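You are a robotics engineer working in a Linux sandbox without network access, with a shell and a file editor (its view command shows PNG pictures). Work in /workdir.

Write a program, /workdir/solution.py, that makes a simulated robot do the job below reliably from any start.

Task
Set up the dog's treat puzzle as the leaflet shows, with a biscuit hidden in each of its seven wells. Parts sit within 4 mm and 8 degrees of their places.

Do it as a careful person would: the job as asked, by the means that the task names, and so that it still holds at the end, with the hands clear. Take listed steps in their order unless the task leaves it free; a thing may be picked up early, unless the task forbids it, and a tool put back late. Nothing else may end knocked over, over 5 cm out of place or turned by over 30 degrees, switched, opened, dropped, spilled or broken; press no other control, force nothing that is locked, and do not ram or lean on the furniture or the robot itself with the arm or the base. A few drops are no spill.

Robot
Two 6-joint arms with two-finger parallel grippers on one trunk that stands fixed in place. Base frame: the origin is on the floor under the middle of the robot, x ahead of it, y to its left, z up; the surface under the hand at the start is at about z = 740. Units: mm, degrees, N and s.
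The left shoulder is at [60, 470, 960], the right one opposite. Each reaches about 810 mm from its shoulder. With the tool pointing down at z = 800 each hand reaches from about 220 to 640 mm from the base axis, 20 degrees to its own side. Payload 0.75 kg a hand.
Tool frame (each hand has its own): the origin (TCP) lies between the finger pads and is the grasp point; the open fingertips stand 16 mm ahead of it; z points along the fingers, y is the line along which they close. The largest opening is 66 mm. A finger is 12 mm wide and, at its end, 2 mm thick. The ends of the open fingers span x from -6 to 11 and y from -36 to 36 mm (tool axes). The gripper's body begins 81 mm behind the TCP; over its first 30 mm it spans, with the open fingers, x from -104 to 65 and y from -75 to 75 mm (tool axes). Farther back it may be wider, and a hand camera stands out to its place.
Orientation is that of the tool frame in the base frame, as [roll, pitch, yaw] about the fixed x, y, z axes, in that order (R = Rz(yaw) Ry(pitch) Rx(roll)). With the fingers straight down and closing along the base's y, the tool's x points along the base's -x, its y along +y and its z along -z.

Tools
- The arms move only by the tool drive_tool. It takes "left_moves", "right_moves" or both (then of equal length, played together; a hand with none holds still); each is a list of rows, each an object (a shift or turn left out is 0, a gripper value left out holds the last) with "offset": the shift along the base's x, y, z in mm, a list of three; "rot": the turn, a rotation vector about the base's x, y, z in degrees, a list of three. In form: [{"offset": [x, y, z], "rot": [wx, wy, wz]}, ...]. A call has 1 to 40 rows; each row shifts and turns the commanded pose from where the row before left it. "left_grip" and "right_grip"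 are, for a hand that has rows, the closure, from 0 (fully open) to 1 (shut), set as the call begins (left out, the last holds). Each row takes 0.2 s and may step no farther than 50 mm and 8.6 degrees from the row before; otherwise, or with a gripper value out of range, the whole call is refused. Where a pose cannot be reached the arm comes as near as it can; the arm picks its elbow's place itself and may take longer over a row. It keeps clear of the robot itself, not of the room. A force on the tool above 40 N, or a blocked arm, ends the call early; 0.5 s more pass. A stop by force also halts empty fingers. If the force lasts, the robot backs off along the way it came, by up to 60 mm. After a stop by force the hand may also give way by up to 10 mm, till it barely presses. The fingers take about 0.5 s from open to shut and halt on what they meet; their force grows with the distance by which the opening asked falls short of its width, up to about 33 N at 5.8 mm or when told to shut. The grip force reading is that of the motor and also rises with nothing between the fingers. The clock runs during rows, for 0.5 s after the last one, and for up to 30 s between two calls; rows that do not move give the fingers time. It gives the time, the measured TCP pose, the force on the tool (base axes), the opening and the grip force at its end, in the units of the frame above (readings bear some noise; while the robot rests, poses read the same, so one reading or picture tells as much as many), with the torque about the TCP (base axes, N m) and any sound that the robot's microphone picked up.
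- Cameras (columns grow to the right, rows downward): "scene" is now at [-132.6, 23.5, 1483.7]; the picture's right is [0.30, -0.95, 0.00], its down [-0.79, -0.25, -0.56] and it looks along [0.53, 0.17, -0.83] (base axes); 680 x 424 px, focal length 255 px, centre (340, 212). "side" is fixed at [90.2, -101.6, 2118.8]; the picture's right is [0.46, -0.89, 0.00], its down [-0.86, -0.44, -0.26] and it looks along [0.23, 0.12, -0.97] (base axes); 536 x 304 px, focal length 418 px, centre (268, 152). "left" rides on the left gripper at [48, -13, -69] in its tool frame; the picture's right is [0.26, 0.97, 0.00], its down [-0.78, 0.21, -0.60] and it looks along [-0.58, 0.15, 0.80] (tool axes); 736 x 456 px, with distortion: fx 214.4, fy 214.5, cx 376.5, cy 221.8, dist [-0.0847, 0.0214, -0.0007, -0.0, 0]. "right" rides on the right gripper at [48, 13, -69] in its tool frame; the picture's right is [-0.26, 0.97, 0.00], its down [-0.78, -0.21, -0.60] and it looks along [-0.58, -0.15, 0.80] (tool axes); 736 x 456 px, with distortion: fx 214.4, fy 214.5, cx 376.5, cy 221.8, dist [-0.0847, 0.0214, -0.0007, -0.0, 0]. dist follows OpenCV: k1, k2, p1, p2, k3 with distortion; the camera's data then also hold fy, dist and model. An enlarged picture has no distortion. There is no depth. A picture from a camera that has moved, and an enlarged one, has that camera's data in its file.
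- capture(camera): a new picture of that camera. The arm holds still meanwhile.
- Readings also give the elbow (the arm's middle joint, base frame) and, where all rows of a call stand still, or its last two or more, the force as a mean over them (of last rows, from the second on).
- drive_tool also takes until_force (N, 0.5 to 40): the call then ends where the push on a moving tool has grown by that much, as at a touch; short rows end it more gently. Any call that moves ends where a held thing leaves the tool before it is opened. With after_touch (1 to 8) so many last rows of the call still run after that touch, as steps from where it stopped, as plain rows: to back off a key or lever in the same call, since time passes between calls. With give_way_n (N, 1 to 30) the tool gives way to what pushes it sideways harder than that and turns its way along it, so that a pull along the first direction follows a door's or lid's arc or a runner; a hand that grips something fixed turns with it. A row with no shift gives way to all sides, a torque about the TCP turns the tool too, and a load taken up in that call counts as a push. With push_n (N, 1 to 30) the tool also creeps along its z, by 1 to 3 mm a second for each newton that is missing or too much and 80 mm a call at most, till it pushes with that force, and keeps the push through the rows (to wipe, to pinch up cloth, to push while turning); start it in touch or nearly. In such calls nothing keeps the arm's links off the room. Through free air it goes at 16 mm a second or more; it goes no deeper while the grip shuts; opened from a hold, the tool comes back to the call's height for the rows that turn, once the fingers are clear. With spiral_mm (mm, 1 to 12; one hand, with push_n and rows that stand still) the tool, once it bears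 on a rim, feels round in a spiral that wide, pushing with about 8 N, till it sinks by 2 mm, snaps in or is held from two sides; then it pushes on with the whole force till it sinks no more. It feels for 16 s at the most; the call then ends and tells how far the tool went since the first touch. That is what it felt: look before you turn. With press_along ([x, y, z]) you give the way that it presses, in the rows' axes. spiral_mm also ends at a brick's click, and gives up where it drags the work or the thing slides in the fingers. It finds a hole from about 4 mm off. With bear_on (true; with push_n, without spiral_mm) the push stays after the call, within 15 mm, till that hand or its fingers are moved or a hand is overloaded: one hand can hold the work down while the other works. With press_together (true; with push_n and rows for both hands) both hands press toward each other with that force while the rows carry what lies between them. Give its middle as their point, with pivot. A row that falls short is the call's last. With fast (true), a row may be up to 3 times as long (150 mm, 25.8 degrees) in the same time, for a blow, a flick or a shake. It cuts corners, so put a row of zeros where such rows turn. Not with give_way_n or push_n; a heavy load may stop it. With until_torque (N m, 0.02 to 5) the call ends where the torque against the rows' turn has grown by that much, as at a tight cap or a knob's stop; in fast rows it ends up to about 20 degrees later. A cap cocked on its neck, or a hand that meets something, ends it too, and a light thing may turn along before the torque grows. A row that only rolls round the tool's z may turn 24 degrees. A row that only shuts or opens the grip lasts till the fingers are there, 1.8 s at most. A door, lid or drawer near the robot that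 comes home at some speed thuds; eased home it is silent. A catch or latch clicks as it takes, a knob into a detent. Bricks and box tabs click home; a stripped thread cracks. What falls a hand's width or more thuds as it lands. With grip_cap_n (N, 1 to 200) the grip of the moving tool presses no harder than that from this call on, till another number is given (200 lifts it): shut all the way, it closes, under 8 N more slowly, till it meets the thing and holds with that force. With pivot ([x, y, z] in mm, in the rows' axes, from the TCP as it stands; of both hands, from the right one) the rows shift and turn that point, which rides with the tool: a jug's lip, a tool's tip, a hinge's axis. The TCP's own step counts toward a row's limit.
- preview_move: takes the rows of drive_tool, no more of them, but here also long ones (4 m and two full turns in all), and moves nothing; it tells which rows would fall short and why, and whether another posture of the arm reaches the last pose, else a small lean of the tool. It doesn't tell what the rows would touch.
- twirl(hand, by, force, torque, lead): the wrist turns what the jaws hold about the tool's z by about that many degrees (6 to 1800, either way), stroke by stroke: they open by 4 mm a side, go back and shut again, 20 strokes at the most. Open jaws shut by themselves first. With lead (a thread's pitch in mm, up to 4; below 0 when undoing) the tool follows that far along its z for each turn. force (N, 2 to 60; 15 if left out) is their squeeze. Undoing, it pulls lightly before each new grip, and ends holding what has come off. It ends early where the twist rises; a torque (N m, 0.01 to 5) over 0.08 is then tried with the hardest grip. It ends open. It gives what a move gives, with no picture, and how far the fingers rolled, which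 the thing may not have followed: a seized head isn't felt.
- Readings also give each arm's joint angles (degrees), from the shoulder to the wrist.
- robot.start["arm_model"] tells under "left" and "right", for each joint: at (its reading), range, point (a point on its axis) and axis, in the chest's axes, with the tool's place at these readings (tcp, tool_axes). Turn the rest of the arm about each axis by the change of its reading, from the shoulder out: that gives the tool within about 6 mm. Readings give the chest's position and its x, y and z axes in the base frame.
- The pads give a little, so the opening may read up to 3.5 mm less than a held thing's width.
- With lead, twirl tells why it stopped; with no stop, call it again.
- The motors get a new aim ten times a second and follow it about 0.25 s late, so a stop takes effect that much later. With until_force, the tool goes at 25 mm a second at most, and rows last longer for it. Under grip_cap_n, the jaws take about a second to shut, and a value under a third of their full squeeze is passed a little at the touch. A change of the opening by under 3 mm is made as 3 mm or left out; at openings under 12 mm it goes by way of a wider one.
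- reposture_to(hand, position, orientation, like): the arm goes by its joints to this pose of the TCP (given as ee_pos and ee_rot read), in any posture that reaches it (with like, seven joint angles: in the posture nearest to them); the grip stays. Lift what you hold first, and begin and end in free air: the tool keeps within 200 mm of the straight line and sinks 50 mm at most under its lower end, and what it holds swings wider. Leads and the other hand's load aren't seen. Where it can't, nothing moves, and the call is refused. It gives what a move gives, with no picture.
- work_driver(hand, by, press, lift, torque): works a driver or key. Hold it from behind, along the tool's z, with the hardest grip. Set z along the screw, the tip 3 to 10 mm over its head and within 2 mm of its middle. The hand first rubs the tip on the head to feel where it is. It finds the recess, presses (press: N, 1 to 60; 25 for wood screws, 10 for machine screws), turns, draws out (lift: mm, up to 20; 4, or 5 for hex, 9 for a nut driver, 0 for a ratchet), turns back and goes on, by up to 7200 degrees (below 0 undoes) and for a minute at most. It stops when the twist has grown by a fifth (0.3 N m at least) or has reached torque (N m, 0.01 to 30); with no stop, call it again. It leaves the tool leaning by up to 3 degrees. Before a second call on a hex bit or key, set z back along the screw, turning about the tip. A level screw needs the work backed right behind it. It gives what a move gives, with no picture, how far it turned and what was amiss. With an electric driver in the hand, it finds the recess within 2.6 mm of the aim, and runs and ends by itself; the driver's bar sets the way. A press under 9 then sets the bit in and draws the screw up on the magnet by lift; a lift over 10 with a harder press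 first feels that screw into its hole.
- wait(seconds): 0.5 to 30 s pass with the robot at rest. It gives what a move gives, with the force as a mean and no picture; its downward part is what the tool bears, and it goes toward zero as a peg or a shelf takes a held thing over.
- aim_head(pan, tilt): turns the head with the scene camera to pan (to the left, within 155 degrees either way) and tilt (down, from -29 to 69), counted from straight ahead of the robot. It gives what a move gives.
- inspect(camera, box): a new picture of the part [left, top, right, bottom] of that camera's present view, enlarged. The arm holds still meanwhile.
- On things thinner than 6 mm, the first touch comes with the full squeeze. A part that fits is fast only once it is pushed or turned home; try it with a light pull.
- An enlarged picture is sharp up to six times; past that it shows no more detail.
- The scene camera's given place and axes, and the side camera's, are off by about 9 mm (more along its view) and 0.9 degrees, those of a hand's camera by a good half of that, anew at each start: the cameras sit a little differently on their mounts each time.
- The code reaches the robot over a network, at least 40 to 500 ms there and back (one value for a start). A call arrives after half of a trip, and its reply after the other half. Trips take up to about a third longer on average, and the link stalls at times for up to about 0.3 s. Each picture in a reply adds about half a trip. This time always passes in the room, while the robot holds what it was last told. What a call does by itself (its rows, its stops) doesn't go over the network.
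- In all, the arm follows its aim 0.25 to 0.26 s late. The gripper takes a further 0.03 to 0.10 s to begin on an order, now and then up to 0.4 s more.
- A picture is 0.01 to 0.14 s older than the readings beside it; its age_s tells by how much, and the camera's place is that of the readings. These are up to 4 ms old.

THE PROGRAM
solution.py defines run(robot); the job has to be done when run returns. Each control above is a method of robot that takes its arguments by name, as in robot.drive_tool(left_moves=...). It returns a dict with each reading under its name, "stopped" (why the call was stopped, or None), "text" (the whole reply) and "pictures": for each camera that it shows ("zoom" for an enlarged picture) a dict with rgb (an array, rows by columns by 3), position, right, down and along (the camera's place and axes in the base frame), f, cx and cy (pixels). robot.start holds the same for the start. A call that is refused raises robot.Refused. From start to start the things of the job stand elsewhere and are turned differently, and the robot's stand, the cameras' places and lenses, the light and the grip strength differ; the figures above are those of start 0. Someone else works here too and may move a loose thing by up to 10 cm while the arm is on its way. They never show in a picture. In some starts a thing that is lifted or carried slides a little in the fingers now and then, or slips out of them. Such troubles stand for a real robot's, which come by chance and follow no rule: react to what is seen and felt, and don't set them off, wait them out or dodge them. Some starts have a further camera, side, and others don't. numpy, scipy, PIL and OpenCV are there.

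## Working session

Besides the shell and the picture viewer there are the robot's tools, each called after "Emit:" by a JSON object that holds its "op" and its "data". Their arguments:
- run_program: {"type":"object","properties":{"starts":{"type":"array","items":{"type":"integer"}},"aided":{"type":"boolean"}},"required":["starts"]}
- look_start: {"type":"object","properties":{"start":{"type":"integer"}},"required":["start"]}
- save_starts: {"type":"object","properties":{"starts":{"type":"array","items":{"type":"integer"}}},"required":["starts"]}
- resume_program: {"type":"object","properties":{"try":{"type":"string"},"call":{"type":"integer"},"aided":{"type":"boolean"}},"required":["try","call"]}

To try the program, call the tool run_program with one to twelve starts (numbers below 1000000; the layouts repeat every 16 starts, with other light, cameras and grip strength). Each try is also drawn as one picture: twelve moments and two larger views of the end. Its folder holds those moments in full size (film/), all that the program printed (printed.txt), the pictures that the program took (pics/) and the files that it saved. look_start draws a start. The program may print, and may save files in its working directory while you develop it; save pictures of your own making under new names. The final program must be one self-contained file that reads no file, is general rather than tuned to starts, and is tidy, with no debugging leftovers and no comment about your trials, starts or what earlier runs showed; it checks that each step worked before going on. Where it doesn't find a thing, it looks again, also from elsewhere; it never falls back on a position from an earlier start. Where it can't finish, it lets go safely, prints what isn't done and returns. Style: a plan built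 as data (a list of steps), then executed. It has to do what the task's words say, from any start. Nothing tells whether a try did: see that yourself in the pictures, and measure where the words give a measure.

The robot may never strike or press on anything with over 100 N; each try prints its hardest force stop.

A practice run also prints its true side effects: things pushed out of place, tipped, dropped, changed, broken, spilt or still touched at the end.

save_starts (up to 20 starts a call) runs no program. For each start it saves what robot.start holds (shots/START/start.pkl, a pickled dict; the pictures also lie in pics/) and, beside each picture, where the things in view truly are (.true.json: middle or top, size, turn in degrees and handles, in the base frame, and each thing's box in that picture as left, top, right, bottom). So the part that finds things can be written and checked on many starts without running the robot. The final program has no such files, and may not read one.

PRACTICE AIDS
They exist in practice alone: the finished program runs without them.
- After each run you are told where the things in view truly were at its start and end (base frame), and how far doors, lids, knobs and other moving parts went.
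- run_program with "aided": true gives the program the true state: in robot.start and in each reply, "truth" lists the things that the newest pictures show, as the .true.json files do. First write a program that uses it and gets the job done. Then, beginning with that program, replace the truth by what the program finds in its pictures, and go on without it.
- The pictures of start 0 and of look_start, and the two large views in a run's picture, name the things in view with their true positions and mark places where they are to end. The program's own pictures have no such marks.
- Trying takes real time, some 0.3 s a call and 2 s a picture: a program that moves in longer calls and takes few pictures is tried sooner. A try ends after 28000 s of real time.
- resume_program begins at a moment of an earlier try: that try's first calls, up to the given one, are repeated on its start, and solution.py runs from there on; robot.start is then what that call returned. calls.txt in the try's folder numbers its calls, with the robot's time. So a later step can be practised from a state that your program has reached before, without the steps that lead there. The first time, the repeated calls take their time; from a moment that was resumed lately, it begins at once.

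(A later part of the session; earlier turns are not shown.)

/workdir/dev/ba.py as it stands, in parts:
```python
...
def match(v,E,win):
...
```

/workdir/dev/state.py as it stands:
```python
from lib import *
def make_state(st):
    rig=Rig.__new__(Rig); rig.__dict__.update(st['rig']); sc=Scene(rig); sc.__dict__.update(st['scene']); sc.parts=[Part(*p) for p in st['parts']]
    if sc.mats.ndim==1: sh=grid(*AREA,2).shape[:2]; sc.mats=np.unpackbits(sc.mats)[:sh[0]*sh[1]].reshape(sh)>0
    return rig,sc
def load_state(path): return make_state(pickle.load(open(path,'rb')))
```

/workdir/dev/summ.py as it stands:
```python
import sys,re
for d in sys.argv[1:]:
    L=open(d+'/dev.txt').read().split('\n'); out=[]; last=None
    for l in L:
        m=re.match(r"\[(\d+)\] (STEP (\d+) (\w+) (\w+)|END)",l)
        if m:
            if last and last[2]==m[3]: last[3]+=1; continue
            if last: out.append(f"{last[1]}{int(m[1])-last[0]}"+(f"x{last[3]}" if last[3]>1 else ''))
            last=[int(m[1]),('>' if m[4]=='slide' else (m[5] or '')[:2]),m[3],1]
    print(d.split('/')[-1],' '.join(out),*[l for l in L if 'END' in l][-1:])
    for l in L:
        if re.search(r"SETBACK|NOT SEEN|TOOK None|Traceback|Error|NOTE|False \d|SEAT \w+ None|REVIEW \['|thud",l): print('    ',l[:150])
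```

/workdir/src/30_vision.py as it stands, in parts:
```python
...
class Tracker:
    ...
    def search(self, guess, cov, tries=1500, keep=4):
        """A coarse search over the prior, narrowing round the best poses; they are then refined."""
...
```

Emit:
{"op": "run_program", "data": {"starts": [8,9,10,11,12,13,14,15], "aided": true}}

```text
start 8: the program ran to its end; ended at 793 s after 355 calls; force stops 0; side effects: none; picture: runs/014_start8/film.png
truly, at the start (base frame, mm): dog puzzle board middle [450.0, -10.0, 759.0], turned -90.0 degrees; round dog biscuit middle [393.0, -462.0, 747.0], turned -167.0 degrees; round dog biscuit middle [306.0, -39.0, 747.0], turned -2.0 degrees; round dog biscuit middle [285.0, -249.0, 747.0], turned -138.0 degrees; round dog biscuit middle [597.0, -501.0, 747.0], turned 177.0 degrees; round dog biscuit middle [402.0, -280.0, 754.0], turned 90.0 degrees; round dog biscuit middle [669.0, -330.0, 747.0], turned -38.0 degrees; round dog biscuit middle [314.0, -89.0, 747.0], turned -179.0 degrees; blue sliding cover middle [485.0, 234.0, 760.0], turned 74.0 degrees; red sliding cover middle [338.0, 206.0, 760.0], turned 76.0 degrees; yellow sliding cover middle [304.0, 89.0, 753.0], turned -19.0 degrees; bone stop block middle [455.0, 504.0, 754.0], turned -96.0 degrees; green hiding cup middle [589.0, 57.0, 762.0], turned -119.0 degrees; orange hiding cup middle [593.0, -70.0, 762.0], turned -101.0 degrees; orange hiding cup middle [477.0, -322.0, 769.0], turned 3.0 degrees; green hiding cup middle [523.0, -216.0, 769.0], turned 155.0 degrees
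truly, at the end (base frame, mm): dog puzzle board middle [454.0, 20.0, 759.0], turned -90.0 degrees; round dog biscuit middle [501.0, -77.0, 757.0], turned -128.0 degrees; round dog biscuit middle [499.0, 116.0, 757.0], turned 85.0 degrees; round dog biscuit middle [499.0, -14.0, 757.0], turned -58.0 degrees; round dog biscuit middle [409.0, 47.0, 757.0], turned 177.0 degrees; round dog biscuit middle [411.0, -8.0, 757.0], turned 72.0 degrees; round dog biscuit middle [499.0, 53.0, 757.0], turned -17.0 degrees; round dog biscuit middle [412.0, 100.0, 757.0], turned -118.0 degrees; blue sliding cover middle [412.0, 100.0, 781.0], turned 90.0 degrees; red sliding cover middle [410.0, 47.0, 781.0], turned 90.0 degrees; yellow sliding cover middle [410.0, -6.0, 781.0], turned -90.0 degrees; bone stop block middle [410.0, -62.0, 782.0], turned 90.0 degrees; green hiding cup middle [499.0, 116.0, 790.0], turned -90.0 degrees; orange hiding cup middle [499.0, 51.0, 790.0], turned -90.0 degrees; orange hiding cup middle [500.0, -13.0, 790.0], turned 73.0 degrees; green hiding cup middle [500.0, -77.0, 790.0], turned 166.0 degrees

start 9: the program ran to its end; ended at 898 s after 349 calls; force stops 0; side effects: none; picture: runs/014_start9/film.png
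truly, at the start (base frame, mm): dog puzzle board middle [450.0, -10.0, 759.0], turned -90.0 degrees; round dog biscuit middle [311.0, -122.0, 747.0], turned 156.0 degrees; round dog biscuit middle [491.0, -265.0, 754.0], turned 147.0 degrees; round dog biscuit middle [612.0, -189.0, 747.0], turned -6.0 degrees; round dog biscuit middle [284.0, -252.0, 747.0], turned -63.0 degrees; round dog biscuit middle [404.0, -291.0, 754.0], turned 90.0 degrees; round dog biscuit middle [431.0, -342.0, 754.0], turned 72.0 degrees; round dog biscuit middle [576.0, -71.0, 747.0], turned -153.0 degrees; blue sliding cover middle [421.0, 189.0, 760.0], turned -88.0 degrees; red sliding cover middle [457.0, 390.0, 753.0], turned 14.0 degrees; yellow sliding cover middle [315.0, -56.0, 753.0], turned -6.0 degrees; bone stop block middle [337.0, 425.0, 754.0], turned 86.0 degrees; green hiding cup middle [528.0, 320.0, 769.0], turned 102.0 degrees; orange hiding cup middle [276.0, 252.0, 768.0], turned 169.0 degrees; orange hiding cup middle [572.0, -460.0, 762.0], turned 26.0 degrees; green hiding cup middle [707.0, -286.0, 762.0], turned -21.0 degrees
truly, at the end (base frame, mm): dog puzzle board middle [450.0, -10.0, 759.0], turned -90.0 degrees; round dog biscuit middle [496.0, 87.0, 757.0], turned -170.0 degrees; round dog biscuit middle [406.0, 16.0, 757.0], turned 128.0 degrees; round dog biscuit middle [495.0, 21.0, 757.0], turned 15.0 degrees; round dog biscuit middle [494.0, -42.0, 757.0], turned -142.0 degrees; round dog biscuit middle [406.0, -38.0, 757.0], turned 70.0 degrees; round dog biscuit middle [406.0, 71.0, 757.0], turned 165.0 degrees; round dog biscuit middle [495.0, -107.0, 757.0], turned -122.0 degrees; blue sliding cover middle [408.0, 71.0, 781.0], turned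 -90.0 degrees; red sliding cover middle [406.0, 18.0, 781.0], turned -90.0 degrees; yellow sliding cover middle [407.0, -36.0, 781.0], turned -89.0 degrees; bone stop block middle [406.0, -92.0, 782.0], turned -90.0 degrees; green hiding cup middle [496.0, 86.0, 790.0], turned 83.0 degrees; orange hiding cup middle [495.0, 23.0, 790.0], turned -60.0 degrees; orange hiding cup middle [496.0, -42.0, 790.0], turned 69.0 degrees; green hiding cup middle [496.0, -105.0, 790.0], turned 11.0 degrees

start 10: the program ran to its end; ended at 1181 s after 419 calls; force stops 0; side effects: none; picture: runs/014_start10/film.png
truly, at the start (base frame, mm): dog puzzle board middle [453.0, -7.0, 759.0], turned -91.0 degrees; round dog biscuit middle [386.0, -531.0, 747.0], turned 127.0 degrees; round dog biscuit middle [311.0, -120.0, 747.0], turned -135.0 degrees; round dog biscuit middle [704.0, -335.0, 747.0], turned 165.0 degrees; round dog biscuit middle [499.0, -241.0, 754.0], turned -175.0 degrees; round dog biscuit middle [404.0, -278.0, 754.0], turned 88.0 degrees; round dog biscuit middle [580.0, -196.0, 752.0], turned -145.0 degrees; round dog biscuit middle [542.0, -261.0, 754.0], turned 66.0 degrees; blue sliding cover middle [664.0, 307.0, 753.0], turned -42.0 degrees; red sliding cover middle [483.0, 201.0, 760.0], turned -10.0 degrees; yellow sliding cover middle [297.0, 324.0, 759.0], turned -21.0 degrees; bone stop block middle [484.0, 308.0, 761.0], turned -136.0 degrees; green hiding cup middle [388.0, 406.0, 762.0], turned -169.0 degrees; orange hiding cup middle [557.0, 177.0, 769.0], turned 139.0 degrees; orange hiding cup middle [281.0, -342.0, 762.0], turned -153.0 degrees; green hiding cup middle [511.0, -547.0, 762.0], turned 137.0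 degrees
truly, at the end (base frame, mm): dog puzzle board middle [519.0, -22.0, 759.0], turned -91.0 degrees; round dog biscuit middle [564.0, -119.0, 757.0], turned 119.0 degrees; round dog biscuit middle [566.0, 74.0, 757.0], turned -65.0 degrees; round dog biscuit middle [566.0, -55.0, 757.0], turned -166.0 degrees; round dog biscuit middle [474.0, -50.0, 757.0], turned 174.0 degrees; round dog biscuit middle [477.0, 59.0, 757.0], turned 154.0 degrees; round dog biscuit middle [564.0, 9.0, 757.0], turned -128.0 degrees; round dog biscuit middle [475.0, 4.0, 757.0], turned 75.0 degrees; blue sliding cover middle [476.0, 60.0, 781.0], turned -91.0 degrees; red sliding cover middle [475.0, 7.0, 781.0], turned -91.0 degrees; yellow sliding cover middle [475.0, -46.0, 781.0], turned -91.0 degrees; bone stop block middle [475.0, -102.0, 782.0], turned 89.0 degrees; green hiding cup middle [566.0, 74.0, 790.0], turned 96.0 degrees; orange hiding cup middle [565.0, 9.0, 790.0], turned 81.0 degrees; orange hiding cup middle [564.0, -55.0, 790.0], turned 138.0 degrees; green hiding cup middle [563.0, -120.0, 790.0], turned -175.0 degrees
Setback: the board is not where it was

start 11: the program ran to its end; ended at 953 s after 405 calls; force stops 0; side effects: none; picture: runs/014_start11/film.png
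truly, at the start (base frame, mm): dog puzzle board middle [439.0, 31.0, 759.0], turned -86.0 degrees; round dog biscuit middle [504.0, -295.0, 754.0], turned 162.0 degrees; round dog biscuit middle [270.0, -184.0, 747.0], turned 65.0 degrees; round dog biscuit middle [595.0, -92.0, 747.0], turned -16.0 degrees; round dog biscuit middle [289.0, -285.0, 747.0], turned 63.0 degrees; round dog biscuit middle [402.0, -230.0, 754.0], turned 90.0 degrees; round dog biscuit middle [293.0, -74.0, 747.0], turned 64.0 degrees; round dog biscuit middle [475.0, -220.0, 754.0], turned -87.0 degrees; blue sliding cover middle [400.0, 276.0, 760.0], turned 115.0 degrees; red sliding cover middle [454.0, 491.0, 753.0], turned 104.0 degrees; yellow sliding cover middle [315.0, 214.0, 760.0], turned 82.0 degrees; bone stop block middle [297.0, 356.0, 760.0], turned 149.0 degrees; green hiding cup middle [628.0, 491.0, 762.0], turned -28.0 degrees; orange hiding cup middle [707.0, 385.0, 762.0], turned -108.0 degrees; orange hiding cup middle [443.0, -159.0, 769.0], turned -148.0 degrees; green hiding cup middle [630.0, -509.0, 762.0], turned 153.0 degrees
truly, at the end (base frame, mm): dog puzzle board middle [439.0, 31.0, 759.0], turned -86.0 degrees; round dog biscuit middle [484.0, 65.0, 757.0], turned -148.0 degrees; round dog biscuit middle [491.0, -61.0, 757.0], turned 38.0 degrees; round dog biscuit middle [487.0, 3.0, 757.0], turned 137.0 degrees; round dog biscuit middle [391.0, 110.0, 757.0], turned -152.0 degrees; round dog biscuit middle [395.0, 54.0, 757.0], turned -113.0 degrees; blue sliding cover middle [392.0, 110.0, 781.0], turned 94.0 degrees; red sliding cover middle [395.0, 57.0, 781.0], turned 94.0 degrees; yellow sliding cover middle [397.0, 4.0, 781.0], turned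 94.0 degrees; bone stop block middle [401.0, -54.0, 782.0], turned -86.0 degrees; green hiding cup middle [478.0, 130.0, 790.0], turned -135.0 degrees; orange hiding cup middle [483.0, 66.0, 790.0], turned -153.0 degrees; orange hiding cup middle [486.0, 2.0, 790.0], turned -118.0 degrees; green hiding cup middle [491.0, -62.0, 790.0], turned -163.0 degrees; cover mat middle [440.0, 300.0, 743.0], turned -90.0 degrees; biscuit mat middle [440.0, -230.0, 743.0], turned -90.0 degrees
Setback: the board is not where it was

start 12: the program ran to its end; ended at 1150 s after 472 calls; force stops 0; side effects: none; picture: runs/014_start12/film.png
truly, at the start (base frame, mm): dog puzzle board middle [502.0, 33.0, 759.0], turned -90.0 degrees; round dog biscuit middle [390.0, -421.0, 747.0], turned -143.0 degrees; round dog biscuit middle [358.0, -8.0, 747.0], turned -75.0 degrees; round dog biscuit middle [498.0, -297.0, 754.0], turned -41.0 degrees; round dog biscuit middle [342.0, 70.0, 747.0], turned 180.0 degrees; round dog biscuit middle [452.0, -230.0, 754.0], turned 90.0 degrees; round dog biscuit middle [570.0, -383.0, 747.0], turned 12.0 degrees; round dog biscuit middle [726.0, -237.0, 747.0], turned -155.0 degrees; blue sliding cover middle [526.0, 230.0, 760.0], turned 131.0 degrees; red sliding cover middle [364.0, 437.0, 753.0], turned -146.0 degrees; yellow sliding cover middle [366.0, 234.0, 760.0], turned -148.0 degrees; bone stop block middle [647.0, 153.0, 754.0], turned -101.0 degrees; green hiding cup middle [496.0, 343.0, 769.0], turned -122.0 degrees; orange hiding cup middle [672.0, 422.0, 762.0], turned -177.0 degrees; orange hiding cup middle [486.0, -428.0, 762.0], turned -52.0 degrees; green hiding cup middle [309.0, -282.0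, 762.0], turned 24.0 degrees
truly, at the end (base frame, mm): dog puzzle board middle [502.0, 33.0, 759.0], turned -90.0 degrees; round dog biscuit middle [547.0, 1.0, 757.0], turned -50.0 degrees; round dog biscuit middle [458.0, 7.0, 757.0], turned -43.0 degrees; round dog biscuit middle [460.0, 115.0, 757.0], turned -130.0 degrees; round dog biscuit middle [549.0, 65.0, 757.0], turned 129.0 degrees; round dog biscuit middle [459.0, 61.0, 757.0], turned 120.0 degrees; round dog biscuit middle [547.0, -62.0, 757.0], turned -164.0 degrees; blue sliding cover middle [460.0, 115.0, 781.0], turned 90.0 degrees; red sliding cover middle [460.0, 62.0, 781.0], turned 90.0 degrees; yellow sliding cover middle [458.0, 9.0, 781.0], turned -90.0 degrees; bone stop block middle [459.0, -48.0, 782.0], turned 90.0 degrees; green hiding cup middle [548.0, 129.0, 790.0], turned -132.0 degrees; orange hiding cup middle [547.0, 65.0, 790.0], turned -167.0 degrees; orange hiding cup middle [547.0, 0.0, 790.0], turned 61.0 degrees; green hiding cup middle [547.0, -63.0, 790.0], turned -44.0 degrees; cover mat middle [490.0, 300.0, 743.0], turned -90.0 degrees
Setback: the board is not where it was

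start 13: the program ran to its end; ended at 950 s after 402 calls; force stops 0; side effects: none; picture: runs/014_start13/film.png
truly, at the start (base frame, mm): dog puzzle board middle [475.0, -13.0, 759.0], turned -83.0 degrees; round dog biscuit middle [328.0, -59.0, 747.0], turned -17.0 degrees; round dog biscuit middle [399.0, -491.0, 747.0], turned 17.0 degrees; round dog biscuit middle [302.0, -130.0, 747.0], turned -116.0 degrees; round dog biscuit middle [274.0, -264.0, 747.0], turned -23.0 degrees; round dog biscuit middle [402.0, -280.0, 754.0], turned 90.0 degrees; round dog biscuit middle [395.0, -386.0, 752.0], turned -177.0 degrees; round dog biscuit middle [441.0, -545.0, 747.0], turned 139.0 degrees; blue sliding cover middle [487.0, 180.0, 760.0], turned 25.0 degrees; red sliding cover middle [310.0, 201.0, 760.0], turned -116.0 degrees; yellow sliding cover middle [319.0, 76.0, 753.0], turned -5.0 degrees; bone stop block middle [465.0, 461.0, 754.0], turned -98.0 degrees; green hiding cup middle [557.0, 292.0, 769.0], turned -9.0 degrees; orange hiding cup middle [638.0, 392.0, 762.0], turned -68.0 degrees; orange hiding cup middle [536.0, -378.0, 769.0], turned 39.0 degrees; green hiding cup middle [552.0, -215.0, 769.0], turned 76.0 degrees
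truly, at the end (base frame, mm): dog puzzle board middle [475.0, -13.0, 759.0], turned -83.0 degrees; round dog biscuit middle [508.0, 89.0, 757.0], turned -6.0 degrees; round dog biscuit middle [435.0, -45.0, 757.0], turned 35.0 degrees; round dog biscuit middle [422.0, 64.0, 757.0], turned -50.0 degrees; round dog biscuit middle [533.0, -104.0, 757.0], turned 44.0 degrees; round dog biscuit middle [516.0, 25.0, 757.0], turned 154.0 degrees; round dog biscuit middle [525.0, -41.0, 757.0], turned -39.0 degrees; round dog biscuit middle [427.0, 8.0, 757.0], turned 130.0 degrees; blue sliding cover middle [421.0, 63.0, 781.0], turned -83.0 degrees; red sliding cover middle [428.0, 10.0, 781.0], turned -83.0 degrees; yellow sliding cover middle [435.0, -42.0, 781.0], turned -83.0 degrees; bone stop block middle [441.0, -99.0, 782.0], turned 97.0 degrees; green hiding cup middle [509.0, 88.0, 790.0], turned -29.0 degrees; orange hiding cup middle [516.0, 25.0, 790.0], turned -100.0 degrees; orange hiding cup middle [523.0, -39.0, 790.0], turned 97.0 degrees; green hiding cup middle [532.0, -103.0, 790.0], turned 82.0 degrees

start 14: the program ran to its end; ended at 925 s after 405 calls; force stops 0; side effects: none; picture: runs/014_start14/film.png
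truly, at the start (base frame, mm): dog puzzle board middle [446.0, 11.0, 759.0], turned -90.0 degrees; round dog biscuit middle [451.0, -475.0, 747.0], turned -103.0 degrees; round dog biscuit middle [272.0, -142.0, 747.0], turned -76.0 degrees; round dog biscuit middle [318.0, -19.0, 747.0], turned -52.0 degrees; round dog biscuit middle [286.0, 85.0, 747.0], turned -48.0 degrees; round dog biscuit middle [402.0, -280.0, 754.0], turned 90.0 degrees; round dog biscuit middle [317.0, -322.0, 754.0], turned -39.0 degrees; round dog biscuit middle [645.0, -482.0, 747.0], turned 153.0 degrees; blue sliding cover middle [440.0, 205.0, 760.0], turned -90.0 degrees; red sliding cover middle [309.0, 223.0, 760.0], turned -83.0 degrees; yellow sliding cover middle [461.0, 444.0, 753.0], turned -112.0 degrees; bone stop block middle [340.0, 348.0, 760.0], turned -77.0 degrees; green hiding cup middle [554.0, 359.0, 766.0], turned 1.0 degrees; orange hiding cup middle [604.0, 126.0, 762.0], turned 80.0 degrees; orange hiding cup middle [506.0, -302.0, 769.0], turned -149.0 degrees; green hiding cup middle [603.0, 51.0, 762.0], turned -32.0 degrees
truly, at the end (base frame, mm): dog puzzle board middle [446.0, 11.0, 759.0], turned -90.0 degrees; round dog biscuit middle [491.0, -20.0, 757.0], turned -104.0 degrees; round dog biscuit middle [403.0, 39.0, 757.0], turned -23.0 degrees; round dog biscuit middle [493.0, 106.0, 757.0], turned -28.0 degrees; round dog biscuit middle [402.0, -17.0, 757.0], turned 70.0 degrees; round dog biscuit middle [492.0, -87.0, 757.0], turned -31.0 degrees; round dog biscuit middle [491.0, 42.0, 757.0], turned -127.0 degrees; blue sliding cover middle [405.0, 93.0, 781.0], turned -90.0 degrees; red sliding cover middle [402.0, 40.0, 781.0], turned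 -90.0 degrees; yellow sliding cover middle [402.0, -13.0, 781.0], turned -90.0 degrees; bone stop block middle [402.0, -71.0, 782.0], turned -90.0 degrees; green hiding cup middle [492.0, 107.0, 790.0], turned -38.0 degrees; orange hiding cup middle [492.0, 43.0, 790.0], turned 59.0 degrees; orange hiding cup middle [493.0, -21.0, 790.0], turned -121.0 degrees; green hiding cup middle [492.0, -86.0, 790.0], turned -101.0 degrees; biscuit mat middle [440.0, -280.0, 743.0], turned -90.0 degrees
Setback: stopped in row 4 (left hand): the held thing left the tool; the commanded pose is now the measured one

start 15: the program ran to its end; ended at 935 s after 383 calls; force stops 0; side effects: none; picture: runs/014_start15/film.png
truly, at the start (base frame, mm): dog puzzle board middle [450.0, -110.0, 759.0], turned -90.0 degrees; round dog biscuit middle [277.0, -447.0, 747.0], turned -28.0 degrees; round dog biscuit middle [563.0, -524.0, 747.0], turned -125.0 degrees; round dog biscuit middle [354.0, -371.0, 754.0], turned 107.0 degrees; round dog biscuit middle [532.0, -288.0, 754.0], turned -49.0 degrees; round dog biscuit middle [402.0, -380.0, 754.0], turned 90.0 degrees; round dog biscuit middle [632.0, -304.0, 747.0], turned -70.0 degrees; round dog biscuit middle [676.0, -487.0, 747.0], turned -94.0 degrees; blue sliding cover middle [519.0, 131.0, 760.0], turned 77.0 degrees; red sliding cover middle [518.0, 218.0, 760.0], turned -178.0 degrees; yellow sliding cover middle [310.0, -129.0, 753.0], turned -17.0 degrees; bone stop block middle [413.0, 213.0, 761.0], turned -70.0 degrees; green hiding cup middle [377.0, 299.0, 762.0], turned -53.0 degrees; orange hiding cup middle [301.0, -22.0, 762.0], turned -37.0 degrees; orange hiding cup middle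 [344.0, -272.0, 768.0], turned 166.0 degrees; green hiding cup middle [619.0, -167.0, 762.0], turned 175.0 degrees
truly, at the end (base frame, mm): dog puzzle board middle [450.0, -110.0, 759.0], turned -90.0 degrees; round dog biscuit middle [497.0, -206.0, 757.0], turned -11.0 degrees; round dog biscuit middle [497.0, -77.0, 757.0], turned -75.0 degrees; round dog biscuit middle [406.0, -137.0, 757.0], turned 103.0 degrees; round dog biscuit middle [406.0, -30.0, 757.0], turned 68.0 degrees; round dog biscuit middle [495.0, -142.0, 757.0], turned -30.0 degrees; round dog biscuit middle [495.0, -14.0, 757.0], turned -46.0 degrees; blue sliding cover middle [407.0, -28.0, 781.0], turned 90.0 degrees; red sliding cover middle [408.0, -81.0, 781.0], turned 90.0 degrees; yellow sliding cover middle [408.0, -134.0, 781.0], turned -90.0 degrees; bone stop block middle [406.0, -192.0, 782.0], turned 90.0 degrees; green hiding cup middle [496.0, -207.0, 790.0], turned -64.0 degrees; orange hiding cup middle [495.0, -78.0, 790.0], turned -58.0 degrees; orange hiding cup middle [496.0, -142.0, 790.0], turned 96.0 degrees; green hiding cup middle [496.0, -14.0, 790.0], turned -164.0 degrees; biscuit mat middle [440.0, -380.0, 743.0], turned -90.0 degrees
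```

```bash
cd /workdir
python3 dev/summ.py runs/014_start? runs/014_start1?; ls runs/014_start8
```

```text
014_start8 bi44x2 bi16 bi17 bi15 bi14 bi15 bi16 bl16 >16 re14 >15 ye17 >12 bo33x2 gr15 or15 or17 gr21 [355] END t 793 cpu 86 real 1117
     [46] FIT biscuit False 11
     [46] NOTE failure
014_start9 bi17 bi31x2 bi17 bi14 bi15 bi15 bi16 bl15 >16 re15 >15 ye15 >10 bo30x2 gr16 or19 or19 gr27 [349] END t 896 cpu 82 real 1224
014_start10 bi43x2 bi31x2 bi17 bi15 bi15 bi18 bi19 bl31x2 >14 re34x2 >14 ye28x2 >12 bo31x2 gr17 or14 or21 gr18 [419] END t 1179 cpu 100 real 1521
     [37]   board NOT SEEN 0.30/555
     [37] SETBACK the board is not where it was
     [37] NOTE failure
014_start11 bi19 bi34x2 bi34x3 bi20 bi15 bi14 bi20x2 bl16 >18 re14 >15 ye15 >13 bo31x2 gr48x2 or15 or19 gr18 [405] END t 953 cpu 97 real 1294
     [83] TOOK None
     [180] SEAT biscuit None
     [183] TOOK None
     [317]   board NOT SEEN 0.74/120
     [317] SETBACK the board is not where it was
     [317] NOTE failure
014_start12 bi18 bi27 bi32x2 bi30x2 bi19 bi48x3 bi20x2 bl16 >14 re34x2 >17 ye17 >13 bo35x2 gr18 or42x2 or18 gr27 [472] END t 1150 cpu 104 real 1479
     [168] FIT biscuit False 6
     [168] NOTE failure
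     [219] SEAT biscuit None
     [221] TOOK None
     [395]   board NOT SEEN 0.49/314
     [395] SETBACK the board is not where it was
     [395] NOTE failure
014_start13 bi15 bi17 bi28x2 bi16 bi18 bi16 bi22x2 bl30x2 >16 re30x2 >15 ye27 >12 bo30x2 gr27 or20 or17 gr19 [402] END t 950 cpu 86 real 1299
     [142] NOTE failure
     [142] TOOK None
014_start14 bi16 bi14 bi43x2 bi20 bi16 bi17 bi20 bl16 >23 re33x2 >14 ye15 >13 bo36x3 gr16 or15 or16 gr35x2 [405] END t 924 cpu 92 real 1251
     [67] SETBACK stopped in row 4 (left hand): the held thing left the tool; the commanded pose is now the measured one
     [67] NOTE failure
     [306] NOTE failure
     [306] TOOK None
014_start15 bi18 bi15 bi20 bi14 bi15 bi16 bi23 bl30x2 >16 re31x2 >14 ye14 >12 bo30x2 gr14 or17 or19x2 gr38x3 [383] END t 934 cpu 86 real 1262
     [330] NOTE failure
     [330] TOOK None
     [364] NOTE failure
     [364] TOOK None
calls.txt
dev.txt
events.pkl
film
film.png
looks.pkl
pics
printed.txt
raw.pkl
solution.py
state104.pkl
state119.pkl
state133.pkl
state148.pkl
state164.pkl
state180.pkl
state196.pkl
state210.pkl
state225.pkl
state242.pkl
state254.pkl
state268.pkl
state27.pkl
state287.pkl
state302.pkl
state317.pkl
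state334.pkl
state52.pkl
state71.pkl
state87.pkl
```

View /workdir/runs/014_start10/film.png

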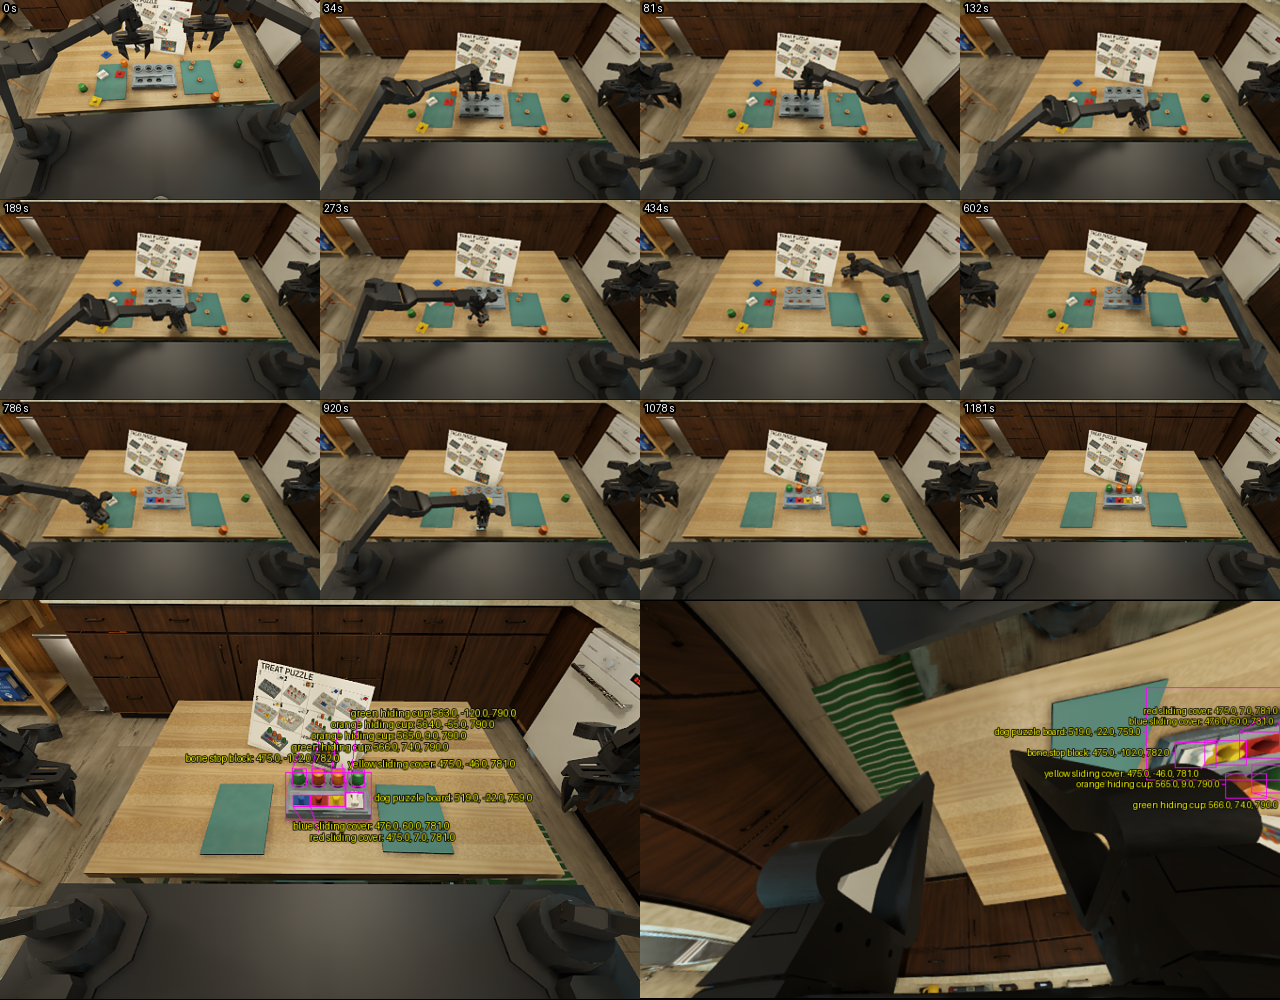

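```bash
cd /workdir && sq(){ awk -F'[][]' -v a=$2 -v b=$3 '$2>=a && $2<=b' runs/$1/dev.txt | cut -c1-190 | sed -E 's/ +/ /g; s/\[ /[/g'; echo; }; sq 014_start8 27 47; sq 014_start10 33 37
```

```text
[27] board 0.87/1037 off [-0. 0. 0.1 0.3 -1. -0.3] rest [0. -0. 0. -0. -0.3 -0.2]
[27] STEP 0 put biscuit to (-96.0, 46.0) t 74 cpu 13 real 80
[27] TAKE biscuit 0.79 at [23.6 -148.6 -0.2] lean 0.0 yaw -89.7 left tilt 5 cost 1.7 final True
[28] follow right [260. -520. 1020.] -> [0.7 -1.3 -0.2 -0.2 -0.1 -0.1] q [-13. -29. 125. -1. 83. -11.]
[29] follow left [302.7 -36.3 810.4] -> [0.6 0.1 -1.5 0.1 -0.1 0.2] q [-65. 48. 63. 2. 65. -3.]
[30] found biscuit 0.81 at [81.3 -134.2 -4.4] lean 0.0 yaw -89.7 true [59. -147. -0.5] tilt 0
[30] found biscuit 0.80 at [29.6 -142.3 -3.5] lean 0.0 yaw -89.7 true [59. -147. -0.5] tilt 0
[31] follow left [309. -42.3 776. ] -> [-0.1 2.1 -2.9 0.4 0.4 0.1] q [-64. 53. 60. 1. 63. -2.]
[32] track biscuit 0.89 at [29.6 -142.1 -3.1] lean 0.0 yaw -89.7 true [59. -147. -0.5] tilt 0
[33] move left [-0.3 -1.4 -11.3 -0.3 -0.3 -0.1] -> [-0.4 2.3 -3.2 0.6 0.5 0.2] F [-4.1 7.7 2.5]
[34] move left [0.4 -2.3 3.2 -0.6 -0.5 -0.2] -> [-0.2 0.4 -1.9 0.1 0.3 -0.1] F [3.3 -5.2 -3.9]
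[35] gap 0 -> 24.8 force 8.7 moved [0.6 -1.6 2.6]
[35] TOOK ('left', 5, 300, 1.9, True)
[36] follow left [503.2 78.7 813.1] -> [-1.1 -0.2 0.8 -0.2 -0. -0. ] q [-42. 53. 53. 1. 67. 1.]
[37] board 0.70/491 off [-0.3 0. 0.3 -30.3 3.7 0.8] rest [-0.3 0. -0. -0.3 -0.3 0.6]
[37] track biscuit 0.87 at [-61.3 45.8 49.2] lean 1.2 yaw -70.3 true [-62. 45. 50.5] tilt 2
[38] move left [1.8 33.1 -16.2 0.8 0. 0.3] -> [1.5 -2.1 4.9 1.3 2.3 0.4] F [4.4 -4.4 -2.1]
[39] move left [-1.5 2.1 -4.9 -1.3 -2.3 -0.4] -> [-0. -0.2 -3.3 1.9 2.9 0.3] F [-4.6 3.1 1.7]
[40] board 0.74/284 off [-0.2 -0. -0. -0.3 -0.5 0.7] rest [-0.2 -0. -0. -0.1 -0.3 0.6]
[40] track biscuit 0.75 at [-95.4 47.4 29.9] lean 2.2 yaw -69.7 true [-96. 47. 31.6] tilt 2
[40] track biscuit 0.81 at [-96.3 44.2 32.7] lean 6.7 yaw -69.7 true [-96. 47. 31.6] tilt 2
[40] track biscuit 0.81 at [-96.4 44.1 32.9] lean 6.8 yaw -69.7 true [-96. 47. 31.6] tilt 2
[41] move left [1. -0.4 0.8 -3.5 -6.4 -0.3] -> [0.8 -0.5 0. -0.8 1. 0.2] F [10. -7.3 -3.3]
[42] move left [-3.6 2.8 -12.1 1.6 -0. -0.2] -> [1.7 -1. 2.9 -1.4 0.4 -0.3] F [-2.8 1.6 5.7]
[43] board 0.75/213 off [-0.1 0. 0. -0.4 -0.2 0.4] rest [-0.1 0. 0. -0.2 -0.1 0.3]
[43] track biscuit 0.40 at [-94.9 47.3 25. ] lean 1.4 yaw -70.3 true [-95. 48. 23.6] tilt 21
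[43] track biscuit 0.60 at [-93.5 49.4 21.7] lean 11.4 yaw -70.2 true [-95. 48. 23.6] tilt 21
[43] track biscuit 0.69 at [-94.4 50.5 22.9] lean 17.1 yaw -70.1 true [-95. 48. 23.6] tilt 21
[44] move left [2.2 -1.7 9.4 -0.6 -0.7 -0. ] -> [-0.6 0.7 0.1 0.2 0.2 0. ] F [6.7 -5.1 -4.1]
[45] move left [1.7 -1. -0.5 6.6 15.8 0. ] -> [0.8 -0.9 1.4 -0.1 -0.1 0.1] F [-13.6 10.3 0.1]
[46] board 0.79/318 off [-0.3 -0. -0.1 -0. 0.2 0.7] rest [-0.2 -0. -0. -0.1 0. 0.5]
[46] track biscuit 0.78 at [-94. 48.2 34.4] lean 1.1 yaw -69.9 true [-94. 48. 34.5] tilt 7
[46] track biscuit 0.78 at [-93.9 47.3 35.4] lean 2.8 yaw -69.9 true [-94. 48. 34.5] tilt 7
[46] track biscuit 0.79 at [-93.5 46.9 35.4] lean 4.8 yaw -69.9 true [-94. 48. 34.5] tilt 7
[46] FIT biscuit False 11
[46] NOTE failure
[47] follow left [308.9 -42.7 781.7] -> [-0.3 0.2 0.3 -0.2 -0. 0.2] q [-64. 52. 61. 1. 62. -2.]

[33] move left [-2.2 0.8 -3.2 0.5 0.3 0.1] -> [0.8 0.3 -1.8 -0.2 -0. -0.1] F [-1.2 3.6 1.9]
[34] move left [-0.8 -0.2 -11.6 0.2 0. 0.1] -> [-0.1 0.4 -0.3 -0. 0. -0.1] F [-1.6 4.6 3.4]
[35] gap 0 -> 25.3 force 4.9 moved [-1.1 0.1 -2.2]
[35] TOOK ('left', 20, 290, 2.5, True)
[36] follow left [506.1 81.6 814.1] -> [0.2 -0.5 1.4 -0.2 -0.3 0.2] q [-40. 43. 75. -2. 42. 2.]
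[37] board NOT SEEN 0.30/555
[37] SETBACK the board is not where it was
[37] NOTE failure
```

```bash
cd /workdir && cat > dev/sq <<'EOF'
#!/bin/bash
awk -F'[][]' -v a=$2 -v b=$3 '$2>=a && $2<=b' /workdir/runs/$1/dev.txt | grep -v "${4:-zzzz}" | cut -c1-190 | sed -E 's/ +/ /g; s/\[ /[/g'; echo
EOF
chmod +x dev/sq; dev/sq 014_start11 81 83 "follow\|board"; dev/sq 014_start13 139 142 "follow\|board"; dev/sq 014_start14 303 306 "follow\|board"; dev/sq 014_start15 328 330 "follow\|board";  dev/sq 014_start15 362 364 "follow\|board"; dev/sq 014_start11 180 183 "follow\|board"; dev/sq 014_start12 219 221 "follow\|board"; dev/sq 014_start12 163 168 "board"
```

```text
[83] found biscuit 0.81 at [43.1 165.5 -1.4] lean 0.0 yaw 86.5 true [44.6 164.3 -0.5] tilt 0
[83] found bone 0.55 at [68.8 58.9 34.4] lean 0.0 yaw 89.9 true [-334.1 -119. 5.9] tilt 10 yaw 55
[83] TOOK None
[83] STEP 2 put biscuit to (-32.0, 46.0) t 221 cpu 28 real 267
[83] TAKE biscuit 0.81 at [322.5 47.5 7. ] lean 0.0 yaw 86.5 right tilt 0 cost 3.7 final False

[139] found biscuit 0.77 at [224.4 -228.1 -0.7] lean 0.0 yaw 82.7 true [224.6 -230.1 -0.5] tilt 0
[142] track biscuit 0.44 at [223.8 -228.3 -0.6] lean 0.1 yaw 82.7 true [224.6 -230.1 -0.5] tilt 0
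[142] NOTE failure
[142] TOOK None
[142] STEP 6 put biscuit to (96.0, 46.0) t 365 cpu 37 real 460
[142] TAKE biscuit 0.77 at [224.4 -228.1 -0.7] lean 0.0 yaw 82.7 right tilt 10 cost 3.0 final True

[304] found bone 0.64 at [11.6 -142.6 0.4] lean 2.2 yaw 89.7 true [12. -143. -0.1] tilt 0 yaw -90
[306] track bone 0.44 at [10.5 -142.5 1. ] lean 2.3 yaw 89.6 true [12. -143. -0.1] tilt 0 yaw -90
[306] NOTE failure
[306] TOOK None
[306] STEP 13 put bone to (80.3, -43.0) t 686 cpu 71 real 925
[306] TAKE bone 0.64 at [11.6 -142.6 0.4] lean 2.2 yaw 89.7 right tilt 0 cost 2.5 final True

[328] found orange 0.47 at [155.2 -96. -1.2] lean 10.9 yaw -90.0 true [162. -106. 5.5] tilt 19
[330] track orange 0.33 at [154.9 -96.2 -1.4] lean 10.9 yaw -90.0 true [162. -106. 5.5] tilt 19
[330] NOTE failure
[330] TOOK None
[330] STEP 16 put orange to (32.0, 46.0) t 795 cpu 76 real 1089
[330] TAKE orange 0.47 at [155.2 -96. -1.2] lean 10.9 yaw -90.0 right tilt -10 cost 0.9 final True

[362] found green 0.87 at [-132.2 -120.8 -6.9] lean 23.2 yaw 89.8 true [-122. -136. -0.5] tilt 0
[364] track green 0.29 at [-133.1 -120.2 -6.2] lean 22.9 yaw 89.8 true [-122. -136. -0.5] tilt 0
[364] NOTE failure
[364] TOOK None
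[364] STEP 17 put green to (96.0, 46.0) t 891 cpu 82 real 1204
[364] TAKE green 0.87 at [-132.2 -120.8 -6.9] lean 23.2 yaw 89.8 right tilt -10 cost 0.5 final True

[180] track biscuit 0.54 at [95.3 45. 10.6] lean 0.2 yaw -49.9 true [95.4 45.5 9.6] tilt 0
[180] track biscuit 0.61 at [95.2 44.8 11.1] lean 1.4 yaw -49.9 true [95.4 45.5 9.6] tilt 0
[180] SEAT biscuit None
[180] STEP 6 put biscuit to (96.0, 46.0) t 436 cpu 49 real 555
[180] TAKE biscuit 0.90 at [95.3 45. 10.6] lean 0.2 yaw -49.9 right tilt 5 cost 81.7 final True
[183] track biscuit 0.82 at [95.3 45.9 10. ] lean 0.1 yaw 0.0 true [95.4 45.5 9.6] tilt 0
[183] track biscuit 0.85 at [95.5 47. 9.4] lean 3.4 yaw 0.0 true [95.4 45.5 9.6] tilt 0
[183] SEAT biscuit [95.5 45.6]
[183] TOOK None
[183] STEP 7 put blue to (80.3, -43.0) t 452 cpu 50 real 570
[183] TAKE blue 0.97 at [-254.1 -19.7 7. ] lean 0.0 yaw 20.9 left tilt 15 cost 1.4 final True

[219] track biscuit 0.48 at [95.5 44.6 10.4] lean 0.3 yaw 80.1 true [95. 44. 9.6] tilt 0
[219] track biscuit 0.54 at [95.5 44.9 10.3] lean 2.8 yaw 80.1 true [95. 44. 9.6] tilt 0
[219] SEAT biscuit None
[219] STEP 6 put biscuit to (96.0, 46.0) t 538 cpu 50 real 665
[219] TAKE biscuit 0.77 at [95.5 44.6 10.4] lean 0.3 yaw 80.1 right tilt 30 cost 93.8 final True
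[221] track biscuit 0.72 at [95.8 45.2 12.1] lean 0.2 yaw -0.1 true [95. 44. 9.6] tilt 0
[221] track biscuit 0.75 at [94.8 45.3 11.5] lean 2.5 yaw -0.1 true [95. 44. 9.6] tilt 0
[221] SEAT biscuit [96.2 45. ]
[221] TOOK None
[221] STEP 7 put blue to (80.3, -43.0) t 547 cpu 51 real 673
[221] TAKE blue 0.96 at [-191. 19.4 7. ] lean 0.0 yaw 41.6 left tilt 20 cost 1.3 final True

[163] follow right [546.8 -0.6 813.5] -> [-1.7 0.6 0.5 -0. 0.1 0.5] q [37. 59. 50. 37. 44. -72.]
[164] track biscuit 0.87 at [25.5 49.7 52.7] lean 2.3 yaw -29.5 true [29. 48. 53.5] tilt 2
[165] move right [-1.2 -5. -19.7 -1. 1.2 -0.4] -> [-1. 1.1 -0.1 -0.1 -0.3 0.7] F [-8.1 -5.5 3.1]
[166] track biscuit 0.62 at [29.8 46.7 32.5] lean 0.4 yaw -29.3 true [33. 45. 33.5] tilt 0
[166] track biscuit 0.62 at [30.4 46.3 32.7] lean 0.3 yaw -29.3 true [33. 45. 33.5] tilt 0
[166] track biscuit 0.62 at [30.8 46. 32.9] lean 0.5 yaw -29.3 true [33. 45. 33.5] tilt 0
[167] move right [-1.1 -2.9 -11.1 -0.4 0.6 -0.7] -> [-0.1 1.4 2.8 0.1 -0.1 0.7] F [-10.8 -7.1 3.5]
[168] track biscuit 0.40 at [31. 45. 24.4] lean 0.6 yaw -29.2 true [34. 44. 25.6] tilt 0
[168] track biscuit 0.41 at [30.9 44.8 24.5] lean 1.4 yaw -29.2 true [34. 44. 25.6] tilt 0
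[168] track biscuit 0.40 at [32. 44.3 24.8] lean 1.5 yaw -29.2 true [34. 44. 25.6] tilt 0
[168] FIT biscuit False 6
[168] NOTE failure
```

```bash
cd /workdir && cat > dev/t12.py <<'EOF'
"""in-hand fits: error of the tight and the wider searches against the score gained"""
import re,sys,numpy as np
num=r'\[\s*(-?[\d.]+)\s+(-?[\d.]+)\s+(-?[\d.]+)\s*\]'
pat=re.compile(r'\[(\d+)\]\s+track (\w+) ([\d.]+) at '+num+r' lean ([\d.]+) yaw (-?[\d.]+) true '+num+r' tilt (\d+)')
R={}
for d in sys.argv[1:]:
    held=False; G={}
    for l in open(d+'/dev.txt'):
        if 'TOOK (' in l: held=True
        if re.search(r' gap [1-9]|SETBACK',l): held=False
        m=pat.match(l)
        if m and held and abs(float(m[9]))<130 and abs(float(m[10]))<88: G.setdefault(m[1],[]).append(m)
    for g in G.values():
        k={'blue':'cover','red':'cover','yellow':'cover','green':'cup','orange':'cup'}.get(g[0][2],g[0][2])
        e=[(float(m[3]),np.hypot(float(m[4])-float(m[9]),float(m[5])-float(m[10])),abs(float(m[7])-int(m[12])),float(m[6])-float(m[11])+.5) for m in g]
        b=max(e[1:] or e); R.setdefault(k,[]).append((e[0][0],b[0]-e[0][0],e[0][1],b[1],e[0][2],b[2],e[0][3]))
np.set_printoptions(precision=2,suppress=True)
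for k,r in R.items():
    r=np.array(r); print(k,'n score gain xy_tight xy_wide lean_tight lean_wide z')
    for lo,hi in ((-1,.025),(.025,.05),(.05,.08),(.08,.12),(.12,1)):
        s=r[(r[:,1]>=lo)&(r[:,1]<hi)]
        if len(s): print('  ',lo,len(s),s.mean(0))
EOF
python3 dev/t12.py runs/014_start*
```

```text
biscuit n score gain xy_tight xy_wide lean_tight lean_wide z
   -1 87 [ 0.8   0.    1.48  1.61  0.98  1.22 -0.92]
   0.025 20 [ 0.71  0.04  1.09  1.42  1.47  1.31 -0.2 ]
   0.05 27 [ 0.73  0.06  1.07  1.59  1.4   1.93 -0.91]
   0.08 10 [ 0.67  0.1   1.3   1.88  1.34  2.27 -0.15]
   0.12 15 [ 0.6   0.21  1.04  1.8   4.69  2.22 -0.43]
cover n score gain xy_tight xy_wide lean_tight lean_wide z
   -1 35 [ 0.79  0.01  1.17  1.27  0.86  1.13 -0.35]
   0.025 9 [ 0.76  0.04  1.07  1.69  0.99  1.87 -0.07]
   0.05 7 [0.75 0.06 1.42 1.57 1.23 1.59 0.17]
   0.08 2 [0.72 0.09 1.13 1.48 1.05 1.35 1.15]
   0.12 2 [ 0.64  0.17  1.57  2.22  3.    1.15 -0.65]
bone n score gain xy_tight xy_wide lean_tight lean_wide z
   -1 17 [0.67 0.   0.9  0.94 0.43 0.51 0.69]
cup n score gain xy_tight xy_wide lean_tight lean_wide z
   -1 52 [ 0.73  0.    1.68  1.79  0.83  1.1  -0.19]
   0.025 11 [ 0.69  0.04  1.22  2.12  0.74  1.37 -0.12]
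   0.05 8 [ 0.66  0.06  1.79  2.25  1.01  1.6  -0.21]
   0.08 5 [0.61 0.1  1.56 3.1  2.46 1.1  0.78]
   0.12 2 [0.6  0.17 1.92 4.05 1.45 0.65 1.45]
```

```bash
cd /workdir && python3 dev/show.py 014_start15:328 014_start15:330 014_start15:362 014_start15:364 014_start13:142 014_start14:306 014_start12:168 014_start12:219:0 014_start11:180:0 014_start11:83 014_start11:317:w 014_start12:395:w
```

```text
(no output)
```

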